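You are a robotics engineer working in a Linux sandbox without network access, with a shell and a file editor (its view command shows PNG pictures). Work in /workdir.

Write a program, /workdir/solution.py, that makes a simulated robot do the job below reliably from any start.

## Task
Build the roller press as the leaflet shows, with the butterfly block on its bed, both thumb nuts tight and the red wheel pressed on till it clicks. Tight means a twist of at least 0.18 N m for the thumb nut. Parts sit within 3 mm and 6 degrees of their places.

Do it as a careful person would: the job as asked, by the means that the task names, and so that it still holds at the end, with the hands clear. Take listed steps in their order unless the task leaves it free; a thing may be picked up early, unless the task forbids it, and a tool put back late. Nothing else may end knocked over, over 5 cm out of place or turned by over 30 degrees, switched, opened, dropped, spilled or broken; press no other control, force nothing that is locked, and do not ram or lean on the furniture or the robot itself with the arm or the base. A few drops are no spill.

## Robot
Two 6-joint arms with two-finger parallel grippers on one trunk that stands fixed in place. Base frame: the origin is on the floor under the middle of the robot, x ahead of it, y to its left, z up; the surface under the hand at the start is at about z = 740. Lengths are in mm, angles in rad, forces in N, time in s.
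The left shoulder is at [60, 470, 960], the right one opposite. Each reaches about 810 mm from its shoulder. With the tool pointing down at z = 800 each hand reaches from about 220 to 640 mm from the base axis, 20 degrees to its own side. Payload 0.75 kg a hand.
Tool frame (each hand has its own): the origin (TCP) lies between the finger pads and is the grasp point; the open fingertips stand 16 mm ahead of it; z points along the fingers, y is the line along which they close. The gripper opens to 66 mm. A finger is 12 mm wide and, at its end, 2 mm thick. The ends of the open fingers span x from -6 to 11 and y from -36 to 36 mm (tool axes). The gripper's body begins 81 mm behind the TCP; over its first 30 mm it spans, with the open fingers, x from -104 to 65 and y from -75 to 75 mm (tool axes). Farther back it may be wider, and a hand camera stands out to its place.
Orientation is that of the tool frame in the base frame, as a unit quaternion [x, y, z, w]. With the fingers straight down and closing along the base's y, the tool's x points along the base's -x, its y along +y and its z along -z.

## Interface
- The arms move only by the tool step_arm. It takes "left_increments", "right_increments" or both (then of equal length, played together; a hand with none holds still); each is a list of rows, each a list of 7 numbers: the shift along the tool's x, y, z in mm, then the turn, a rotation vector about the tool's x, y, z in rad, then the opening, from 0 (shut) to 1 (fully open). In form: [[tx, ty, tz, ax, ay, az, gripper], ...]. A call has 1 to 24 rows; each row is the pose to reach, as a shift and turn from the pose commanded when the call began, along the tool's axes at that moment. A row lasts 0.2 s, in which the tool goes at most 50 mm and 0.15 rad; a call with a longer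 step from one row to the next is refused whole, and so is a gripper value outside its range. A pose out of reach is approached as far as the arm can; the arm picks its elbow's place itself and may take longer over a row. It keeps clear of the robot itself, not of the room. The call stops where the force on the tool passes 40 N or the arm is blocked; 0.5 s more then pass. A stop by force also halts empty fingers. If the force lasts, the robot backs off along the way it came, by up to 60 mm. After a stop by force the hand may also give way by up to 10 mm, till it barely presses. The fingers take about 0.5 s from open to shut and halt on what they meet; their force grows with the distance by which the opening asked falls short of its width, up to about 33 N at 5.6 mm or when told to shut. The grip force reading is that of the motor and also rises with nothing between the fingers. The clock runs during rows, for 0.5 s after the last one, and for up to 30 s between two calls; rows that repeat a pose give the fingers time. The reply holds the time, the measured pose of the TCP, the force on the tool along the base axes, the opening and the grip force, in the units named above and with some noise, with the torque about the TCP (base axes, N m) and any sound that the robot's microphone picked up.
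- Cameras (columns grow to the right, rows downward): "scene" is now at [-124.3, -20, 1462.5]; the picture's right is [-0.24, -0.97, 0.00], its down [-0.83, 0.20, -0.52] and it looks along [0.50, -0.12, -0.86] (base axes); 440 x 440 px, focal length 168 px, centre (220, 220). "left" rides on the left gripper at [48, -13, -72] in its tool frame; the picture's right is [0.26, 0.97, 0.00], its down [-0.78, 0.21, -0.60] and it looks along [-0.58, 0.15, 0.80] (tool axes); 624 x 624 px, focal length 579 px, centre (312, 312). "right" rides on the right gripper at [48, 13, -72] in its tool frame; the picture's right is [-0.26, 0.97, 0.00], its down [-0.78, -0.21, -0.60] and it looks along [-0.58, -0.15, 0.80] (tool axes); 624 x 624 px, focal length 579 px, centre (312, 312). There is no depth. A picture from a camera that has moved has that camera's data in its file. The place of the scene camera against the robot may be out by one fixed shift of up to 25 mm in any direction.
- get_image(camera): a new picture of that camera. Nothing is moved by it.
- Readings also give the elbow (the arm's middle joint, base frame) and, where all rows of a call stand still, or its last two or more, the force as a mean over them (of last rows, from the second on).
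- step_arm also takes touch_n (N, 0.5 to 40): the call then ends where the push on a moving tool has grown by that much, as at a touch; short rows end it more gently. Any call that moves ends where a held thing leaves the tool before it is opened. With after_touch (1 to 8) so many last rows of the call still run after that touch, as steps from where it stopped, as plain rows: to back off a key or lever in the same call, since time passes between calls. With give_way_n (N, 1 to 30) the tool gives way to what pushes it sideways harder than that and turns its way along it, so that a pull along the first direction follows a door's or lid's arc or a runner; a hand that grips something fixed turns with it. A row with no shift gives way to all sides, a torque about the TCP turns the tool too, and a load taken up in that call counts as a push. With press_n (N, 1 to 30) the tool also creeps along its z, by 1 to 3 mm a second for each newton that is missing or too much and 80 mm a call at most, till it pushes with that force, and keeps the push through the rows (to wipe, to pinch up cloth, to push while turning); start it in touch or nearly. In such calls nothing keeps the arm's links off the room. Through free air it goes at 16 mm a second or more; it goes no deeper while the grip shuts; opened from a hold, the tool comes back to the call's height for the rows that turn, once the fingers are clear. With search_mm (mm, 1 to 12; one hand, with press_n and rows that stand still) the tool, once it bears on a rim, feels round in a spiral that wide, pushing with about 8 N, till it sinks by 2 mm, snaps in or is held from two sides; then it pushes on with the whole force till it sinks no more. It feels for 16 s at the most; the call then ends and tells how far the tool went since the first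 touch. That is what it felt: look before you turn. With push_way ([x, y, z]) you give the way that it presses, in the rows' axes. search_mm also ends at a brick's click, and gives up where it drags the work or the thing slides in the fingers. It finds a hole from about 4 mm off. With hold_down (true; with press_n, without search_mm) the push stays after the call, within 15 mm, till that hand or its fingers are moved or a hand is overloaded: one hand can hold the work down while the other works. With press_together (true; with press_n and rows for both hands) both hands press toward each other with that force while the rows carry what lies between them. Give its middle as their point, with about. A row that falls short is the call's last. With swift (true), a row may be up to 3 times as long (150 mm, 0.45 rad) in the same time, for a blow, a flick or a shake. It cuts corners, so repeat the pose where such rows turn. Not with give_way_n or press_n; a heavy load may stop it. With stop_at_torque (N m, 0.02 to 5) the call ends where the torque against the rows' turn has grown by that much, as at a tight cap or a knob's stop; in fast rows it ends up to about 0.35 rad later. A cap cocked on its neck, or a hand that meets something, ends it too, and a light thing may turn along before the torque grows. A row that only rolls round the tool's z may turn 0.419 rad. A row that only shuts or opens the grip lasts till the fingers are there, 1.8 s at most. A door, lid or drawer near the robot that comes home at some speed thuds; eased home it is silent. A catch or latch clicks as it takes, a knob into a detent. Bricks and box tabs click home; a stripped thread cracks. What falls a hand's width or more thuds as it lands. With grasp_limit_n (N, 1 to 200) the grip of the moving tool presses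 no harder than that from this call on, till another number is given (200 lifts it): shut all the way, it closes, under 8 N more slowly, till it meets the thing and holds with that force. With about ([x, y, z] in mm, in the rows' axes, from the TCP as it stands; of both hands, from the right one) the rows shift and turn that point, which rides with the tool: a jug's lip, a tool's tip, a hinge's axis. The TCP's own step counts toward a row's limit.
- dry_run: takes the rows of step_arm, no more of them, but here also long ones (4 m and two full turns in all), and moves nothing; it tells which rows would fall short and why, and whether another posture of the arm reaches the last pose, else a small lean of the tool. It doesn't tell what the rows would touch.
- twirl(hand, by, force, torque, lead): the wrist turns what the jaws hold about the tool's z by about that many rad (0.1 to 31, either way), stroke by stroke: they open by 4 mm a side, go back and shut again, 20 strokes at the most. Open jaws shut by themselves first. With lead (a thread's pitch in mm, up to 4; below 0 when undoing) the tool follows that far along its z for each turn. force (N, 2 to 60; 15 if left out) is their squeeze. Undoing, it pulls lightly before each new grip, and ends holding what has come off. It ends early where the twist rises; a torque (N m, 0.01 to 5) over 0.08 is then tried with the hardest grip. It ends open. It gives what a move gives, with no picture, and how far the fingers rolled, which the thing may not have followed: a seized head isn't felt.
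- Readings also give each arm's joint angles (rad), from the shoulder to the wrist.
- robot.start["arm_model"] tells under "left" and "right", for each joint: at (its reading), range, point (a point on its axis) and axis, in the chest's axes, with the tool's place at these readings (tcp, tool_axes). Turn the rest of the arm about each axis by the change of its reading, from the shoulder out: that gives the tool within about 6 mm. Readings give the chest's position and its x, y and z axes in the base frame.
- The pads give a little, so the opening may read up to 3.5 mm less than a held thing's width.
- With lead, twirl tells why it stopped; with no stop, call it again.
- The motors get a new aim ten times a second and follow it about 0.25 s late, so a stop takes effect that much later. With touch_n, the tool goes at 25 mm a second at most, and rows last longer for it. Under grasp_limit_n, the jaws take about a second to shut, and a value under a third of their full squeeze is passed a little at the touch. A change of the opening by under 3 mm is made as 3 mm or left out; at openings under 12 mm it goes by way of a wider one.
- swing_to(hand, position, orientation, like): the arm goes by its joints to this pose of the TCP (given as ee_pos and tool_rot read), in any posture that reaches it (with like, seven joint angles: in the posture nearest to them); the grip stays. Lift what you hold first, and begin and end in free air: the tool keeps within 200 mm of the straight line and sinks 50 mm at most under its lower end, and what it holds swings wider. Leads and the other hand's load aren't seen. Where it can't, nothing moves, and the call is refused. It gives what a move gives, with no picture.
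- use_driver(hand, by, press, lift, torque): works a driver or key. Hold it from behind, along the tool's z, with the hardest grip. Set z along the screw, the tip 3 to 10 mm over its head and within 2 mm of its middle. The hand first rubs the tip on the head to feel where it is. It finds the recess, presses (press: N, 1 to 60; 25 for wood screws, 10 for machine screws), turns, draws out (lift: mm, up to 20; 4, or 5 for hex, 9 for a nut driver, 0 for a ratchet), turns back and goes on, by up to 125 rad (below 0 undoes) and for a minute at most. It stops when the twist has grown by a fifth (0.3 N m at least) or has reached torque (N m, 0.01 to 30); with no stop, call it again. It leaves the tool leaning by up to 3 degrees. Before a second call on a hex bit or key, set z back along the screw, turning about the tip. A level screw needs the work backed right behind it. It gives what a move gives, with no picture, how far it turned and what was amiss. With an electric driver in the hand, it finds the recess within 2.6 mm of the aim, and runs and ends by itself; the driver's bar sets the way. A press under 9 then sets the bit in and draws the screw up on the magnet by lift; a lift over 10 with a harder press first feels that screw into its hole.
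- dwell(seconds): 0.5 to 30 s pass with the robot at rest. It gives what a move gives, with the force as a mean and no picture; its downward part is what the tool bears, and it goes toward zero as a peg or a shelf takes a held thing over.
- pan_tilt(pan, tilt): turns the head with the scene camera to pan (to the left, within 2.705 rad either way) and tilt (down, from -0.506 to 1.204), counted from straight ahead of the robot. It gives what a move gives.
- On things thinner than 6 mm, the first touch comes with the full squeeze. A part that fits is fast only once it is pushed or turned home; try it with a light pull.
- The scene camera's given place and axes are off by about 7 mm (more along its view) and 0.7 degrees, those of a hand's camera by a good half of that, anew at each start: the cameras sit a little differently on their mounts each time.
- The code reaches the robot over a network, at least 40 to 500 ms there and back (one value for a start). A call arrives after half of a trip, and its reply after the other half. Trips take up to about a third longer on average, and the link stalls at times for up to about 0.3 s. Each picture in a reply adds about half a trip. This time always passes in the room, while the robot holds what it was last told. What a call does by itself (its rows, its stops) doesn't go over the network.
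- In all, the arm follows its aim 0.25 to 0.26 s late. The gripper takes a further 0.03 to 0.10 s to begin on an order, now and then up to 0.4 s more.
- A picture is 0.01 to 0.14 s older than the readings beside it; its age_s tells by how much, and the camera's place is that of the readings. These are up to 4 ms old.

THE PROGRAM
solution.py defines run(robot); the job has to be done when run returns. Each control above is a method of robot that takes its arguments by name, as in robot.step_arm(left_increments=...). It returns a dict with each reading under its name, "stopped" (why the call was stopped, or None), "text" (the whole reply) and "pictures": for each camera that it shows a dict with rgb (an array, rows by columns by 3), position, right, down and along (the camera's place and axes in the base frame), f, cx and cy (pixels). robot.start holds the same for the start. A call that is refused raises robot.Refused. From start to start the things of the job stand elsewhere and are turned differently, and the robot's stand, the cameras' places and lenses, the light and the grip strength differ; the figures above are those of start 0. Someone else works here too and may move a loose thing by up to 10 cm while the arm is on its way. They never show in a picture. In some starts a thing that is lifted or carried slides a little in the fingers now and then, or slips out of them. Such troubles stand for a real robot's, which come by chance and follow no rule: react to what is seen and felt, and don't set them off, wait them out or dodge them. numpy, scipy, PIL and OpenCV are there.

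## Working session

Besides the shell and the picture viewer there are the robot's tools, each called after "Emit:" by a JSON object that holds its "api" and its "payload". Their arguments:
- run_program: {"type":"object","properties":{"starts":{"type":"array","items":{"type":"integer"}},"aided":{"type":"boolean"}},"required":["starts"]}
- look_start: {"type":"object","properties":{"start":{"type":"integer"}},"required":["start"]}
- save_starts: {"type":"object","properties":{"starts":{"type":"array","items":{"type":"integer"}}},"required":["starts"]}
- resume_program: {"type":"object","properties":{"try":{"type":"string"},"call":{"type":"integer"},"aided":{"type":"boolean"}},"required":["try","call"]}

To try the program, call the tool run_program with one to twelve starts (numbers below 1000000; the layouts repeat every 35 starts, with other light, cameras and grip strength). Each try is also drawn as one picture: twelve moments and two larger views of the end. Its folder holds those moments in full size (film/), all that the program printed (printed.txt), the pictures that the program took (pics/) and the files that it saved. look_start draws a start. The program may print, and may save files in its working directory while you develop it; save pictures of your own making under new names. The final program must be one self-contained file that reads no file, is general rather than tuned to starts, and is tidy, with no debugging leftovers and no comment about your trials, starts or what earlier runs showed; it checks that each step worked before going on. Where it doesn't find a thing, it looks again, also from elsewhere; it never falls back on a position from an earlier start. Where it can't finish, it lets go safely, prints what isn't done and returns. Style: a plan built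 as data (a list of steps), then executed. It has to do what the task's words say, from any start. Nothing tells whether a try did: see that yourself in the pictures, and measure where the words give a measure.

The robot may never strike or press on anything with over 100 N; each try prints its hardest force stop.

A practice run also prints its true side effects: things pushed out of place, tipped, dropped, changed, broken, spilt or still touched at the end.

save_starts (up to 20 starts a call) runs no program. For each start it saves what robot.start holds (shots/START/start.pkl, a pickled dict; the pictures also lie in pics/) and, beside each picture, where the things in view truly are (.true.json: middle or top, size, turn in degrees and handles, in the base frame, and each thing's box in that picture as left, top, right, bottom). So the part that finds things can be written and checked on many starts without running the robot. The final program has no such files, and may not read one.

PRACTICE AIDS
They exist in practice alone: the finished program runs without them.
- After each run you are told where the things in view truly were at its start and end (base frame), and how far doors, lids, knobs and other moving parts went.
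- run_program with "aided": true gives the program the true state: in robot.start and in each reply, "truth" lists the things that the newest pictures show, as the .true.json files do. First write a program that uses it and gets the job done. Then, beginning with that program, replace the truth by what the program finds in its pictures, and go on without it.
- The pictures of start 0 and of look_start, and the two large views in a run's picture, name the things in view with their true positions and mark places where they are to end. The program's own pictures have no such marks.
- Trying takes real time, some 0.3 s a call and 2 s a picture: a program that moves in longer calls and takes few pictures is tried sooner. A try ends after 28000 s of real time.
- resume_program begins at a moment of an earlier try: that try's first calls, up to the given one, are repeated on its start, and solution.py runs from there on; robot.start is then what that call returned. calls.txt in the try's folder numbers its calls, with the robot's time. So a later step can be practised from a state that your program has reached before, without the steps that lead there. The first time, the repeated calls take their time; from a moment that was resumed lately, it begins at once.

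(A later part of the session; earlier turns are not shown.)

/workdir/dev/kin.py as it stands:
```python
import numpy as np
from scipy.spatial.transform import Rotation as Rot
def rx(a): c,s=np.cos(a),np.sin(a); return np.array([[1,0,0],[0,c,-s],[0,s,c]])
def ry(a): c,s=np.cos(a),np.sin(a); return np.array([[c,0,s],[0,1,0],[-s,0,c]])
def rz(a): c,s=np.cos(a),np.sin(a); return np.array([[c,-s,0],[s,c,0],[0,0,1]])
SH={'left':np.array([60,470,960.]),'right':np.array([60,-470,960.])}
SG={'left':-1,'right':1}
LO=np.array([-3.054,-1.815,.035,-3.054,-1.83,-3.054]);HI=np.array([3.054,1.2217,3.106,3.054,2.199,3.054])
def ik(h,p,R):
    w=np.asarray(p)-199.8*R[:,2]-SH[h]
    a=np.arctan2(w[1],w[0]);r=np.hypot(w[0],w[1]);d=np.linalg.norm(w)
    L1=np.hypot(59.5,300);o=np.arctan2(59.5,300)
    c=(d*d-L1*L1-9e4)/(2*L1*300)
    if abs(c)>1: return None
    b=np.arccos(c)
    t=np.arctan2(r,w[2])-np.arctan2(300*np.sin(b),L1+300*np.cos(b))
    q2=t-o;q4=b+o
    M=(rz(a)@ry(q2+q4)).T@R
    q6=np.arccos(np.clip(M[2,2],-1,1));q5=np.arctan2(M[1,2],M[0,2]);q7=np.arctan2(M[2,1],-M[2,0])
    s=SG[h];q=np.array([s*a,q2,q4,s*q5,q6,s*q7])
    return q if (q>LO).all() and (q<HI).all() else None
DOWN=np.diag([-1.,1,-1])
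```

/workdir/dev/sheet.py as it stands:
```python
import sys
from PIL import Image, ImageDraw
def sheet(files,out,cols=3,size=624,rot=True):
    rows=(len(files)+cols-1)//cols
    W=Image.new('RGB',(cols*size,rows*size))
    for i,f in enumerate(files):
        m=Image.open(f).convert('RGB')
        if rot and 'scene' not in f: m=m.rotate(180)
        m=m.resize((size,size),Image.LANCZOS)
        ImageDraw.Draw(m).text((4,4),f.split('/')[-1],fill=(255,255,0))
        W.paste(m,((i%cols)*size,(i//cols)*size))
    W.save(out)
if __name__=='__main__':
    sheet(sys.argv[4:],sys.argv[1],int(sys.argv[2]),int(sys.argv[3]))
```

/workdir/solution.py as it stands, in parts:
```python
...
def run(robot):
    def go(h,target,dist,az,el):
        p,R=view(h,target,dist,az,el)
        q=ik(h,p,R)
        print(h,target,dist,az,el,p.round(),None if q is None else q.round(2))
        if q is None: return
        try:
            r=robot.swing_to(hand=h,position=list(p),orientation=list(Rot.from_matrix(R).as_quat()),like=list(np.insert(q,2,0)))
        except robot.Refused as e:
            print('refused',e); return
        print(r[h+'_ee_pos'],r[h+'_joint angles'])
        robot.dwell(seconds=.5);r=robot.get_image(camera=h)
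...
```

View /tmp/a.png

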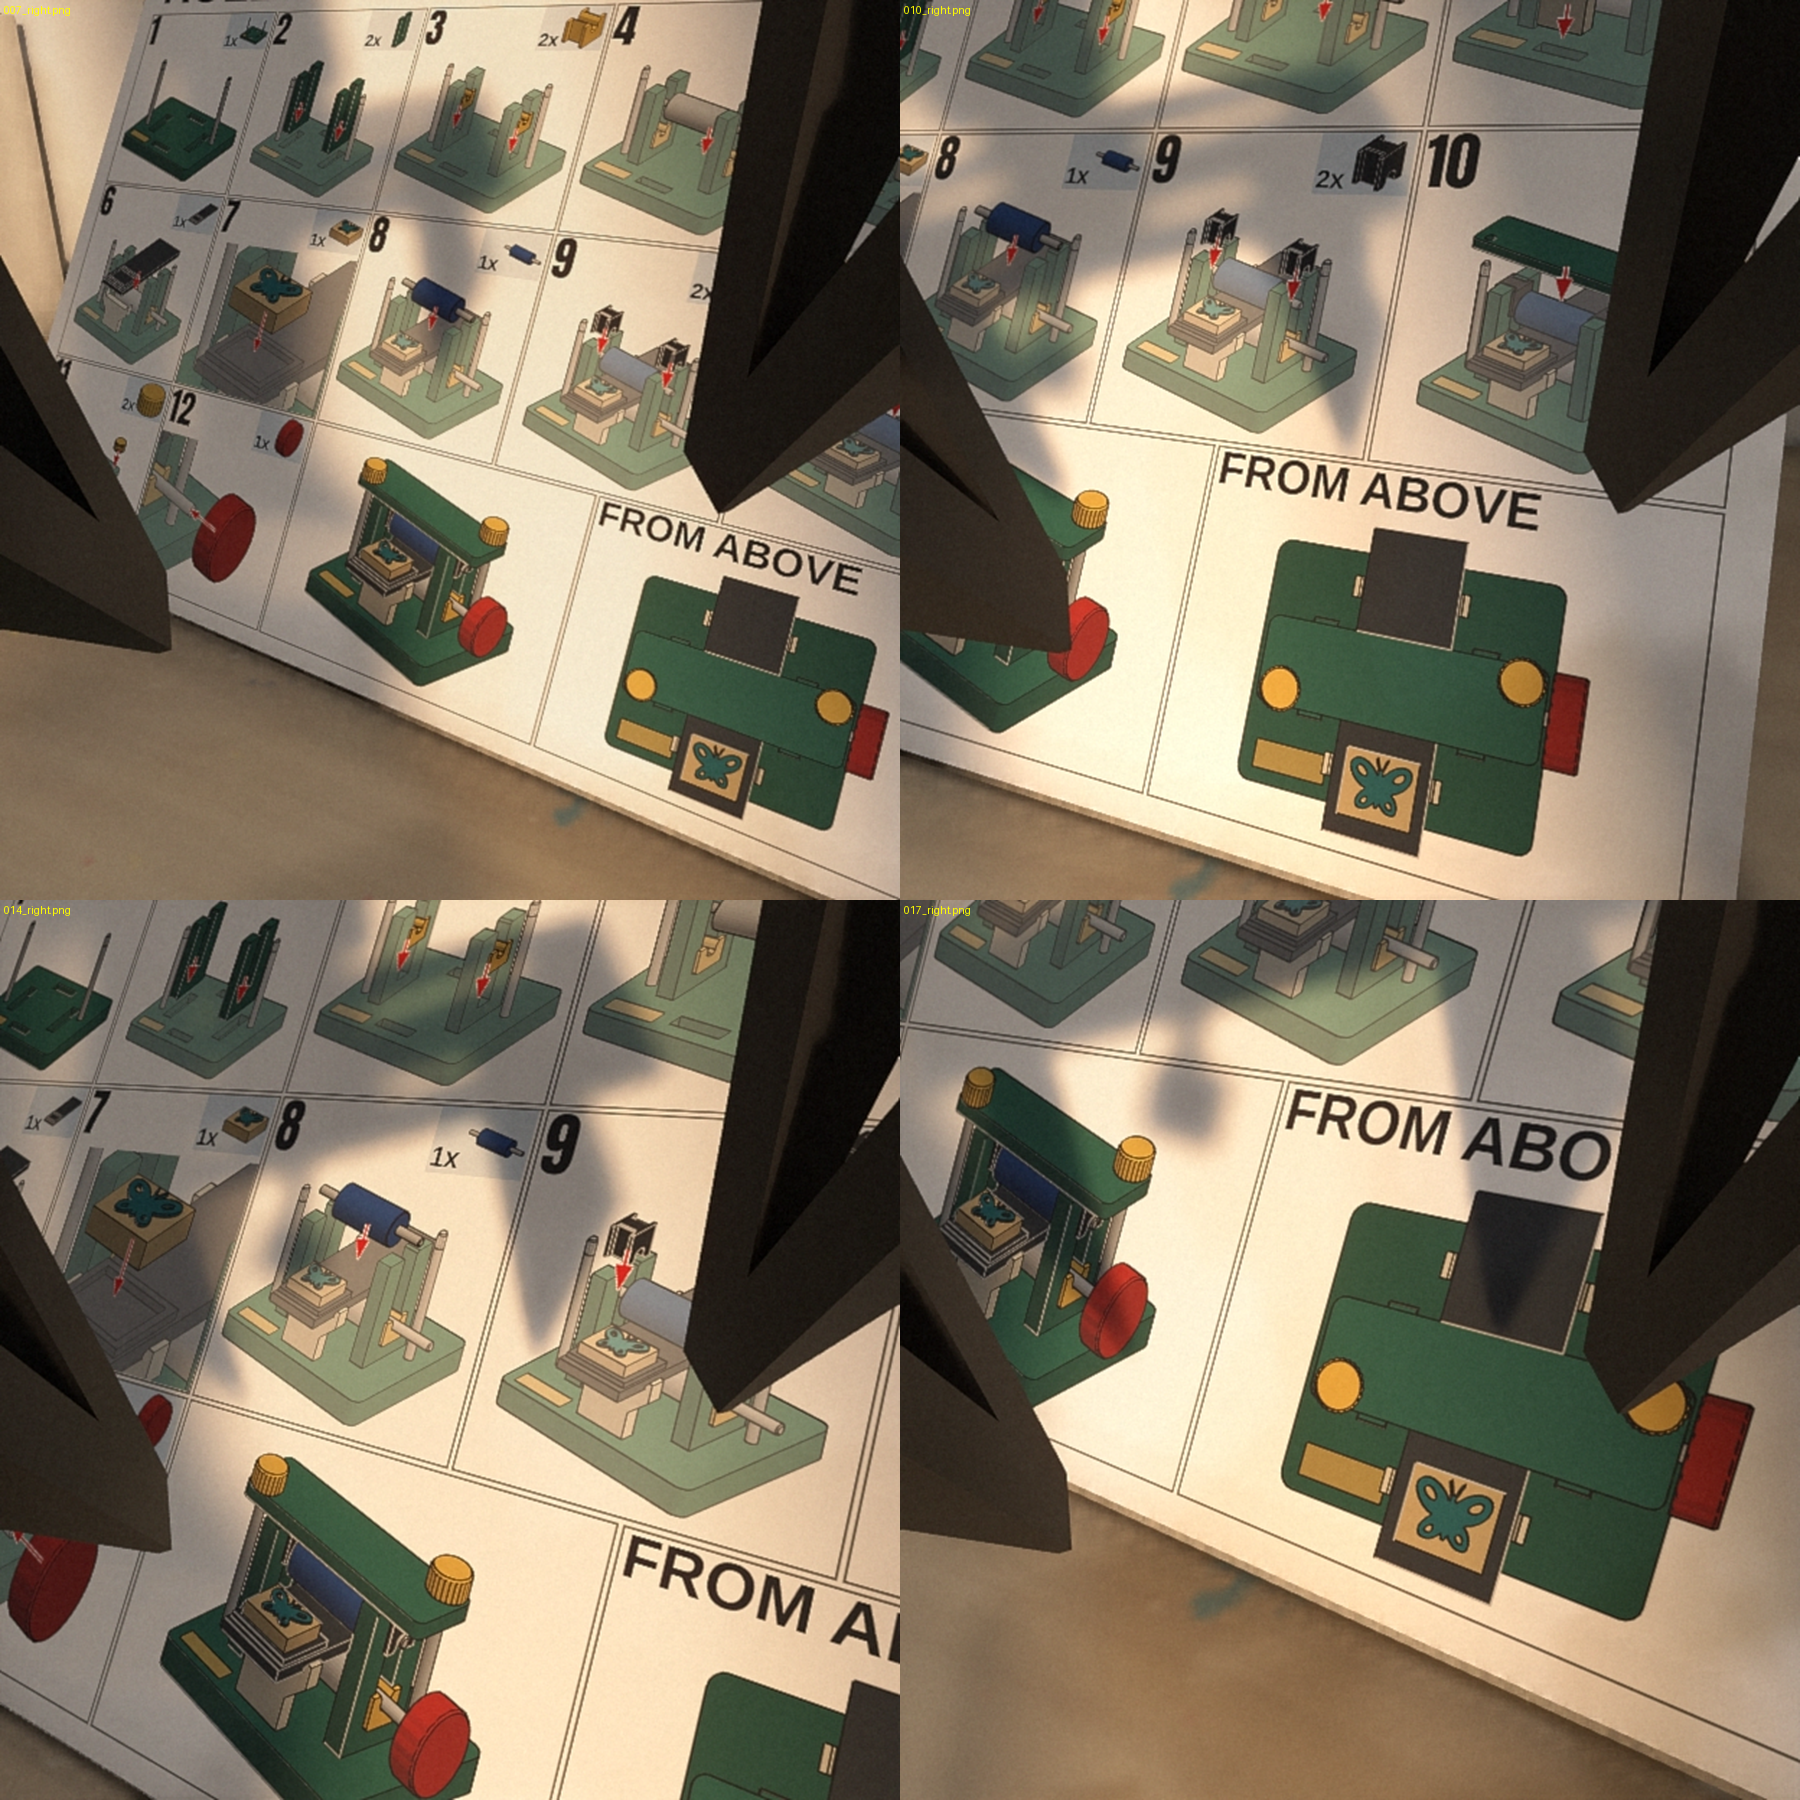

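```bash
cd /workdir; P=runs/006_start1/pics; python3 dev/sheet.py /tmp/a.png 2 900 $P/024_right.png $P/027_right.png $P/031_right.png $P/038_right.png;  python3 dev/sheet.py /tmp/b.png 2 900 $P/041_left.png $P/045_left.png $P/048_left.png $P/052_left.png
```

```text
(no output)
```

View /tmp/a.png

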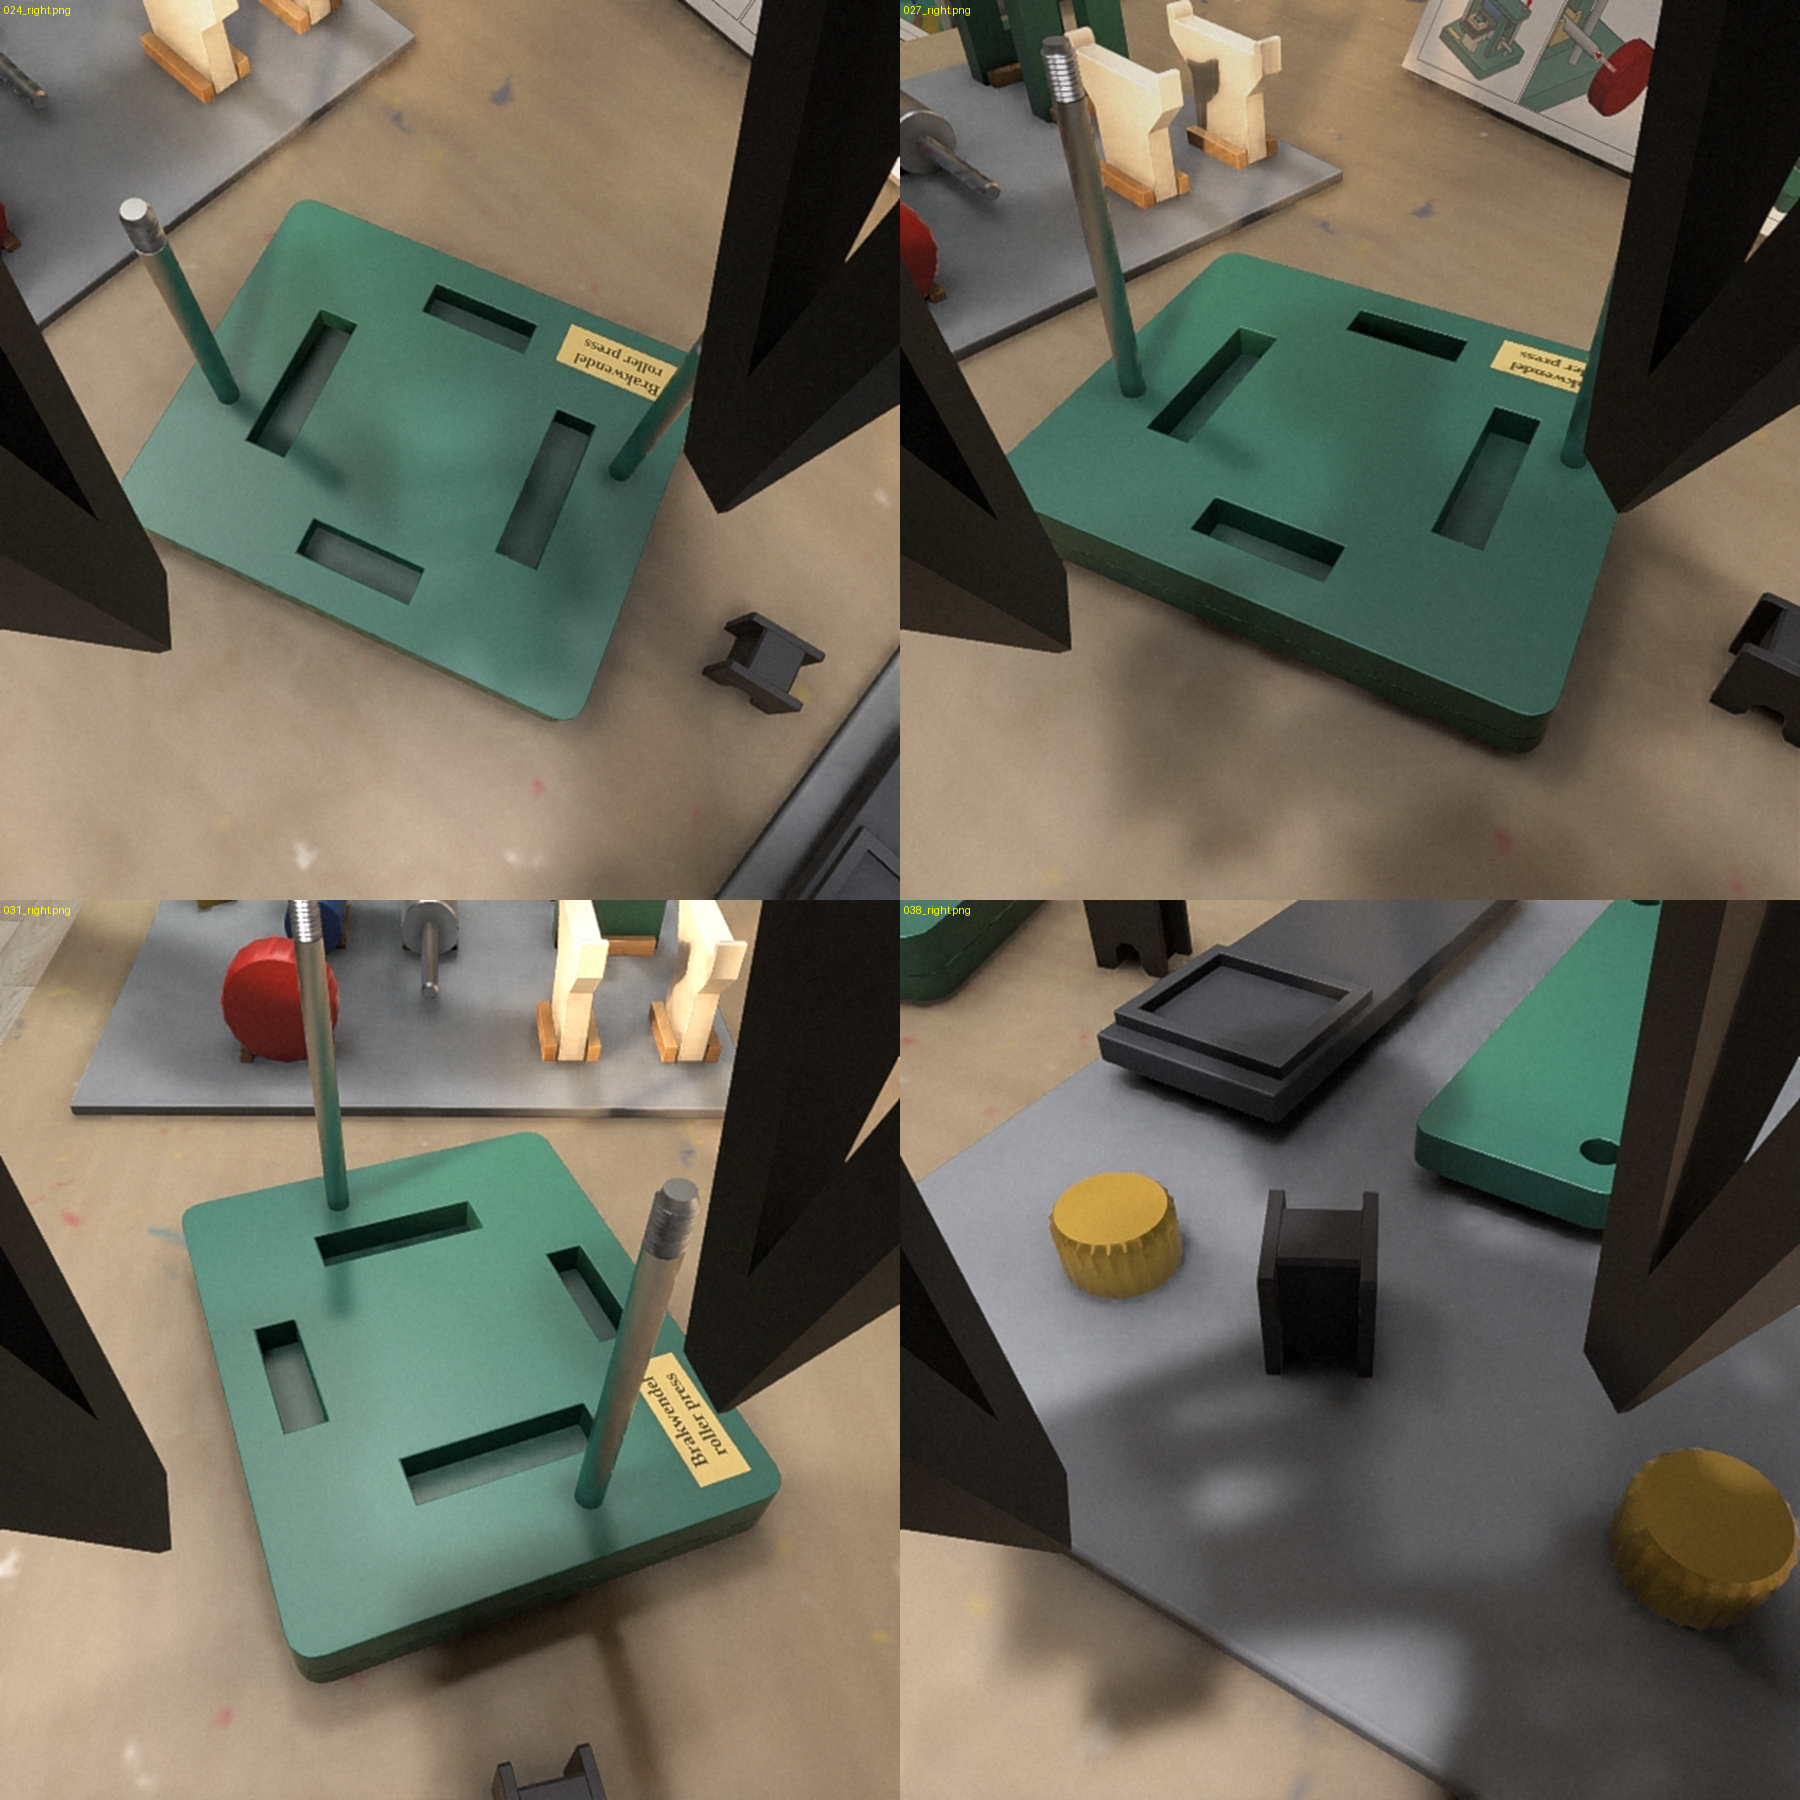

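View /tmp/b.png

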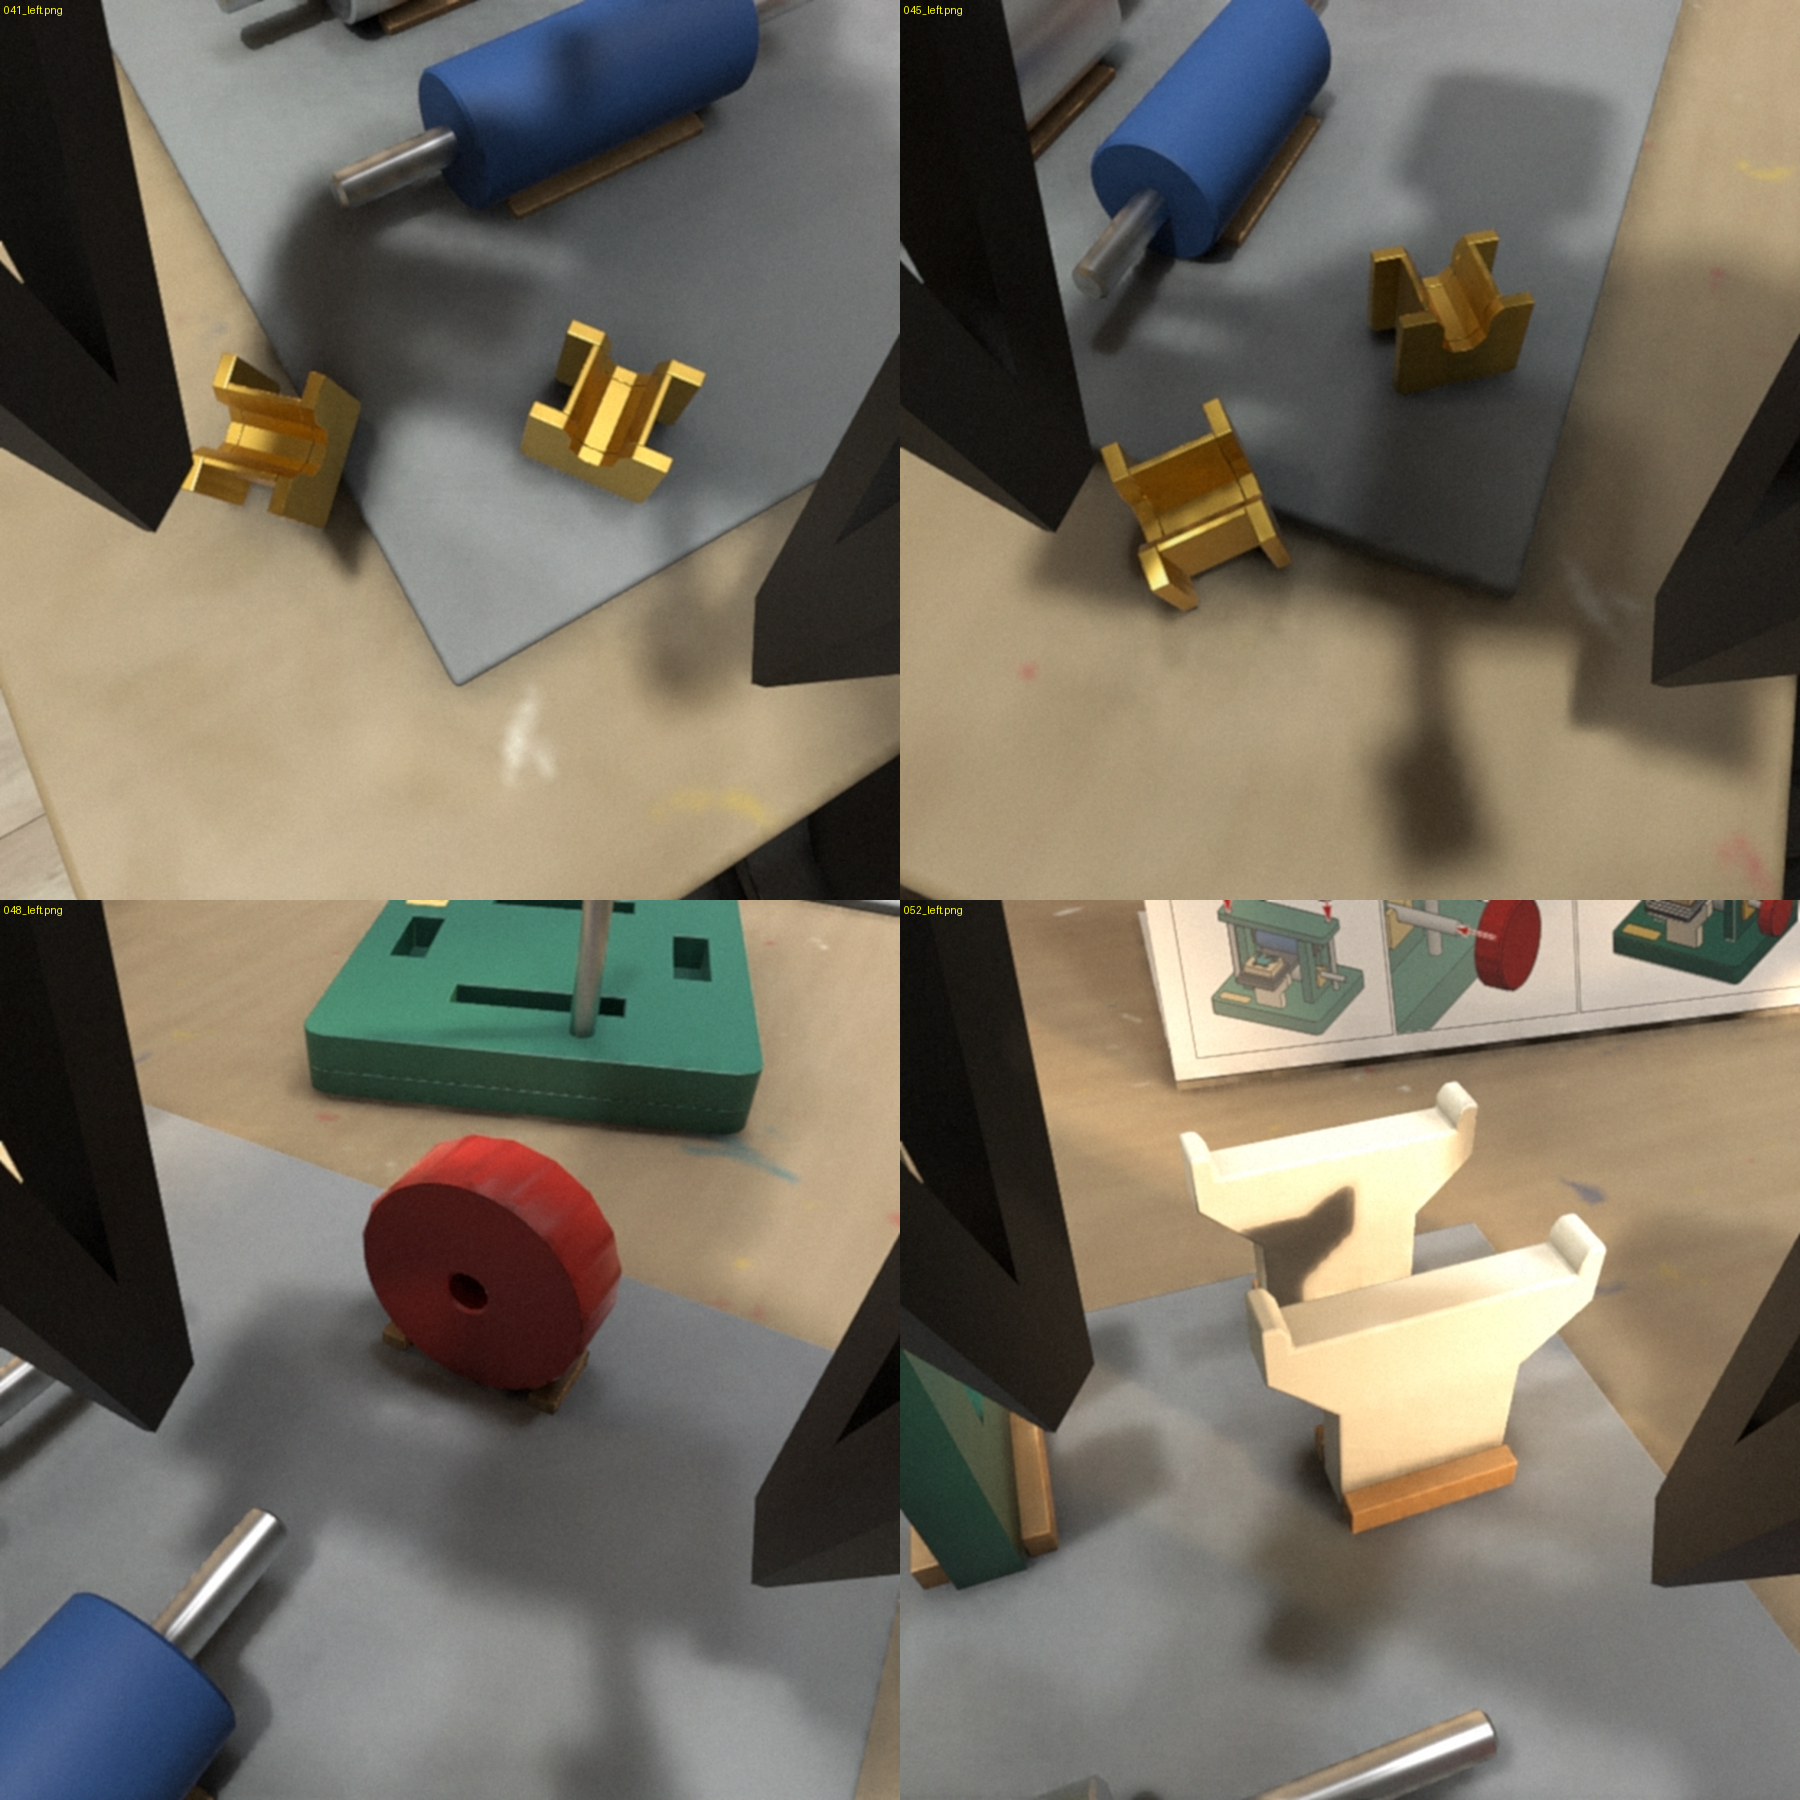

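```bash
cd /workdir
cat > dev/geo.py <<'E'
import cv2
import numpy as np
from scipy.spatial import ConvexHull
from scipy.spatial.transform import Rotation


def rot(axis, degrees):
    return Rotation.from_euler(axis, degrees, degrees=True).as_matrix()


def pose(p=(0, 0, 0), R=np.eye(3)):
    T = np.eye(4)
    T[:3, :3], T[:3, 3] = R, p
    return T


def inv(T):
    return pose(-T[:3, :3].T @ T[:3, 3], T[:3, :3].T)


def apply(T, points):
    return np.asarray(points, float) @ T[:3, :3].T + T[:3, 3]


def twist(v):
    return pose(v[:3], Rotation.from_rotvec(v[3:]).as_matrix())


def untwist(T):
    return np.r_[T[:3, 3], Rotation.from_matrix(T[:3, :3]).as_rotvec()]


def unit(v):
    return np.asarray(v, float) / np.linalg.norm(v, axis=-1, keepdims=True)


def box(x0, x1, y0, y1, z0, z1):
    return np.array([(x, y, z) for x in (x0, x1) for y in (y0, y1) for z in (z0, z1)], float)


def prism(outline, axis, lo, hi):
    return np.vstack([np.insert(np.array(outline, float), axis, v, axis=1) for v in (lo, hi)])


def circle(r, a=0, b=0, n=24):
    t = np.arange(n) * 2 * np.pi / n
    return np.c_[a + r * np.cos(t), b + r * np.sin(t)]


def rounded(a, b, r):
    t = np.radians(np.arange(0, 91, 15))
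    corner = np.c_[a - r + r * np.cos(t), b - r + r * np.sin(t)]
    return np.vstack([corner * s for s in ((1, 1), (-1, 1), (-1, -1), (1, -1))])


def mirrored(pieces, axis):
    flip = np.where(np.arange(3) == axis, -1, 1)
    return list(pieces) + [p * flip for p in pieces]


class Shape:
    """A union of convex pieces, with points along the edges that a camera can see."""

    def __init__(self, pieces, marks=(), step=2.0):
        self.pieces = pieces
        self.corners = np.vstack(pieces)
        planes, edges = [], []
        for piece in pieces:
            hull = ConvexHull(piece)
            planes.append(np.unique(hull.equations.round(6), axis=0))
            for i, around in enumerate(hull.neighbors):
                for k, j in enumerate(around):
                    if j > i and hull.equations[i, :3] @ hull.equations[j, :3] < 0.9999:
                        a, b = piece[np.delete(hull.simplices[i], k)]
                        edges.append((a, b, hull.equations[i, :3], hull.equations[j, :3]))
        self.first = np.cumsum([0] + [len(p) for p in planes[:-1]])
        self.planes = np.vstack(planes)
        rows = self._sample(edges, step)
        side = np.cross(rows[:, 1], rows[:, 2])
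        turn = np.radians(np.arange(5, 360, 10))[:, None, None]
        ring = rows[:, 0] + 0.05 * (np.cos(turn) * rows[:, 2] + np.sin(turn) * side)
        filled = (self.distance(ring.reshape(-1, 3)) < 1e-4).reshape(len(turn), -1).mean(0)
        smooth = (rows[:, 2] * rows[:, 3]).sum(1) > 0.9
        keep = np.where(smooth, filled < 0.52, (abs(filled - 0.5) > 0.07) & (filled < 0.93))
        rows = rows[keep]
        rows = rows[np.unique((rows[:, 0] / (0.3 * step)).round(), axis=0, return_index=True)[1]]
        flat = [(a, b, unit(n), -unit(n)) for line, n in marks for a, b in zip(line, np.roll(line, 1, axis=0))]
        self.painted = np.zeros(len(rows), bool)
        if flat:
            rows = np.vstack([rows, self._sample(flat, step)])
            self.painted = np.arange(len(rows)) >= len(self.painted)
        self.points, self.along, self.n1, self.n2 = rows.transpose(1, 0, 2)
        self.smooth = (self.n1 * self.n2).sum(1) > 0.9

    @staticmethod
    def _sample(edges, step):
        rows = []
        for a, b, n1, n2 in edges:
            length = np.linalg.norm(b - a)
            count = int(length / step + 0.7)
            rows += [(a + (b - a) * (k + 0.5) / count, (b - a) / length, n1, n2) for k in range(count)]
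        return np.array(rows)

    def distance(self, points):
        """How far points lie outside (a lower bound); below zero inside."""
        d = points @ self.planes[:, :3].T + self.planes[:, 3]
        return np.maximum.reduceat(d, self.first, axis=1).min(1)

    def hides(self, eye, points, grow=-0.15):
        """Which of the sight lines from the eye to the points pass through the shape."""
        start = self.planes[:, :3] @ eye + self.planes[:, 3] - grow
        rate = (points - eye) @ self.planes[:, :3].T
        t = -start / np.where(abs(rate) < 1e-9, 1e-9, rate)
        enter = np.maximum.reduceat(np.where(rate < 0, t, -np.inf), self.first, axis=1)
        leave = np.minimum.reduceat(np.where(rate >= 0, t, np.inf), self.first, axis=1)
        return (np.maximum(enter, 0) < np.minimum(leave, 1)).any(1)

    def seen_from(self, eye):
        """Indices of the edge points that show from the eye."""
        f1, f2 = ((eye - self.points) * self.n1).sum(1), ((eye - self.points) * self.n2).sum(1)
        k = np.flatnonzero(np.where(self.smooth, f1 * f2 < 0, (f1 > 0) | ((f2 > 0) & ~self.painted)))
        return k[~self.hides(eye, self.points[k])]
E
cat > dev/vis0.py <<'E'
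import json,sys
sys.path.insert(0,'/workdir/dev')
from geo import *
from PIL import Image
np.set_printoptions(precision=2,suppress=True,linewidth=170)
class Pic:
    def __init__(s,path=None,d=None):
        if path:
            d=json.load(open(path.replace('.png','.json')));d['rgb']=np.array(Image.open(path).convert('RGB'))
        s.rgb=d['rgb'];s.f=d['f'];s.c=np.array([d['cx'],d['cy']])-0.5
        s.T=pose(d['position'],Rotation.from_matrix(np.c_[d['right'],d['down'],d['along']]).as_matrix())
        s.img=cv2.GaussianBlur(np.sqrt(s.rgb.astype(np.float32)+8)*16,(0,0),0.7)
    def proj(s,P): return P[:,:2]/P[:,2:]*s.f+s.c
def edge_pts(pic,shape,T,others=()):
    eye=inv(T)[:3,3];k=shape.seen_from(eye)
    P=apply(T,shape.points[k]);ok=P[:,2]>15
    for o,To in others:
        Ti=inv(To);ok&=~o.hides(Ti[:3,3],apply(Ti,P),0.3)
    u=pic.proj(P);ok&=(u>3).all(1)&(u<pic.rgb.shape[0]-4).all(1)
    return k[ok]
def normals(pic,shape,T,k):
    P=apply(T,shape.points[k]);u=pic.proj(P);t=pic.proj(P+0.05*shape.along[k]@T[:3,:3].T)-u
    t=unit(t+1e-12);return P,u,t,np.c_[-t[:,1],t[:,0]]
def search(pic,u,t,n,R):
    s=np.arange(-R-1.5,R+1.51,0.5)
    prof=0
    for o in (-2,-1,0,1,2):
        q=(u[:,None]+s[None,:,None]*n[:,None]+o*t[:,None]).astype(np.float32)
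        prof=prof+cv2.remap(pic.img,q[...,0],q[...,1],cv2.INTER_LINEAR,borderMode=cv2.BORDER_REPLICATE)/5
    g=np.linalg.norm(prof[:,4:]-prof[:,:-4],axis=2)/2;s=s[2:-2]
    a,b,c=g[:,:-2],g[:,1:-1],g[:,2:];s=s[1:-1]
    sc=np.where((b>=a)&(b>c),b/(b+6)*np.exp(-.5*(s/(.6*R))**2),0)
    j=sc.argmax(1);i=np.arange(len(u))
    off=s[j]+0.25*(a[i,j]-c[i,j])/np.minimum(a[i,j]-2*b[i,j]+c[i,j],-1e-6)
    st=np.where(sc[i,j]>0,b[i,j],0)
    return np.where(st>0,off,0),st
def fit(pic,shape,T,others=(),radii=(16,16,12,8,8,5,5,3,3,2,2),sig=(30,30,30,.2,.2,.2),mask=None):
    T0=T.copy();W=np.diag(1/np.array(sig)**2)
    for R in radii:
        k=edge_pts(pic,shape,T,others)
        P,u,t,n=normals(pic,shape,T,k)
        if mask is not None:
            ok=~mask[u[:,1].astype(int),u[:,0].astype(int)];k=k[ok];P,u,t,n=P[ok],u[ok],t[ok],n[ok]
        off,st=search(pic,u,t,n,R)
        g=pic.f/P[:,2:]*np.c_[n,-(n*P[:,:2]).sum(1)/P[:,2]]@T[:3,:3]
        J=np.c_[g,np.cross(shape.points[k],g)]
        w0=st**2/(st**2+9);x=np.zeros(6);x0=untwist(inv(T)@T0)
        for _ in range(5):
            r=off-J@x;w=w0/(1+(r/(R*.25))**2)**2/(R*.4)**2
            x=np.linalg.solve((J.T*w)@J+W,(J.T*w)@off+W@x0)
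        T=T@twist(x)
    r=off-J@x
    return T,dict(n=len(k),inl=((abs(r)<1)&(st>2)).mean(),rms=np.sqrt((w*r*r).sum()/w.sum()),k=k,u=u+off[:,None]*n,nrm=n,w=w0,r=r)
def draw(pic,items,scale=2,others=(),crop=None):
    im=cv2.resize(pic.rgb,None,fx=scale,fy=scale,interpolation=cv2.INTER_CUBIC)
    for sh,T in items:
        k=edge_pts(pic,sh,T,[o for o in list(items)+list(others) if o[1] is not T])
        u=(pic.proj(apply(T,sh.points[k]))+.5)*scale-.5
        for p in u: cv2.circle(im,tuple((p*16).astype(int)),14,(255,0,255),-1,cv2.LINE_AA,4)
    if crop is not None:
        sh,T=items[0];u=pic.proj(apply(T,sh.corners));a=np.maximum(u.min(0)-crop,0)*scale;b=(u.max(0)+crop)*scale
        im=im[int(a[1]):int(b[1]),int(a[0]):int(b[0])]
    return im[::-1,::-1]
def tile(ims,out,cols=2,size=700):
    W=np.zeros(((len(ims)+cols-1)//cols*size,cols*size,3),np.uint8)
    for i,m in enumerate(ims):
        if m.size==0: continue
        s=size/max(m.shape[:2]);m=cv2.resize(np.ascontiguousarray(m),None,fx=s,fy=s,interpolation=cv2.INTER_AREA)[:size,:size]
        W[i//cols*size:i//cols*size+m.shape[0],i%cols*size:i%cols*size+m.shape[1]]=m
    Image.fromarray(W).save(out)
def rectify(pic,T,ax,val,lim,res=6,grid=10):
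    """picture of the plane axis=val of the frame T (in camera frame)"""
    a=np.arange(lim[0],lim[1],1/res);b=np.arange(lim[3],lim[2],-1/res);A,B=np.meshgrid(a,b)
    P=np.insert(np.c_[A.ravel(),B.ravel()],ax,val,axis=1);u=pic.proj(apply(T,P)).astype(np.float32).reshape(*A.shape,2)
    im=cv2.remap(pic.rgb,u[...,0],u[...,1],cv2.INTER_CUBIC)
    for x in np.arange(np.ceil(lim[0]/grid)*grid,lim[1],grid):
        for y in np.arange(np.ceil(lim[2]/grid)*grid,lim[3],grid):
            cv2.drawMarker(im,(int(round((x-lim[0])*res)),int(round((lim[3]-y)*res))),(255,0,255) if x and y else (255,255,0),cv2.MARKER_CROSS,5,1)
    return im
def pnp(pic,obj,px):
    K=np.array([[pic.f,0,pic.c[0]],[0,pic.f,pic.c[1]],[0,0,1]])
    ok,r,t=cv2.solvePnP(np.array(obj,float),np.array(px,float),K,None,flags=cv2.SOLVEPNP_SQPNP)
    return pose(t.ravel(),cv2.Rodrigues(r)[0])
E
cat > /tmp/t1.py <<'E'
import sys;sys.path.insert(0,'/workdir/dev')
from vis0 import *
sh=Shape([prism(rounded(85,70,8),2,0,20)],step=3)
B=pose((412,-84,740),rot('z',110))
ims=[]
for n in ('024','031'):
    p=Pic(f'runs/006_start1/pics/{n}_right.png')
    T0=inv(p.T)@B
    m=cv2.dilate((p.rgb.max(2)<45).astype(np.uint8),np.ones((9,9)))>0
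    T,i=fit(p,sh,T0,radii=(40,40,30,20,16,12,8,8,5,5,3,3,2,2),mask=m)
    print(i['n'],i['inl'],i['rms'],untwist(inv(T0)@T)*[1,1,1,57,57,57])
    ims+=[draw(p,[(sh,T),(sh,T0)]),rectify(p,T,2,20,(-90,90,-90,90),4)]
tile(ims,'/tmp/a.png',2,720)
E
python3 /tmp/t1.py
```

```text
243 0.9794238683127572 0.15618081174846846 [ 6.83  5.63  1.47  2.52 -1.47  0.8 ]
196 0.9387755102040817 0.14080003787446907 [ 5.24  3.87  5.29  1.4  -1.4   0.31]
```

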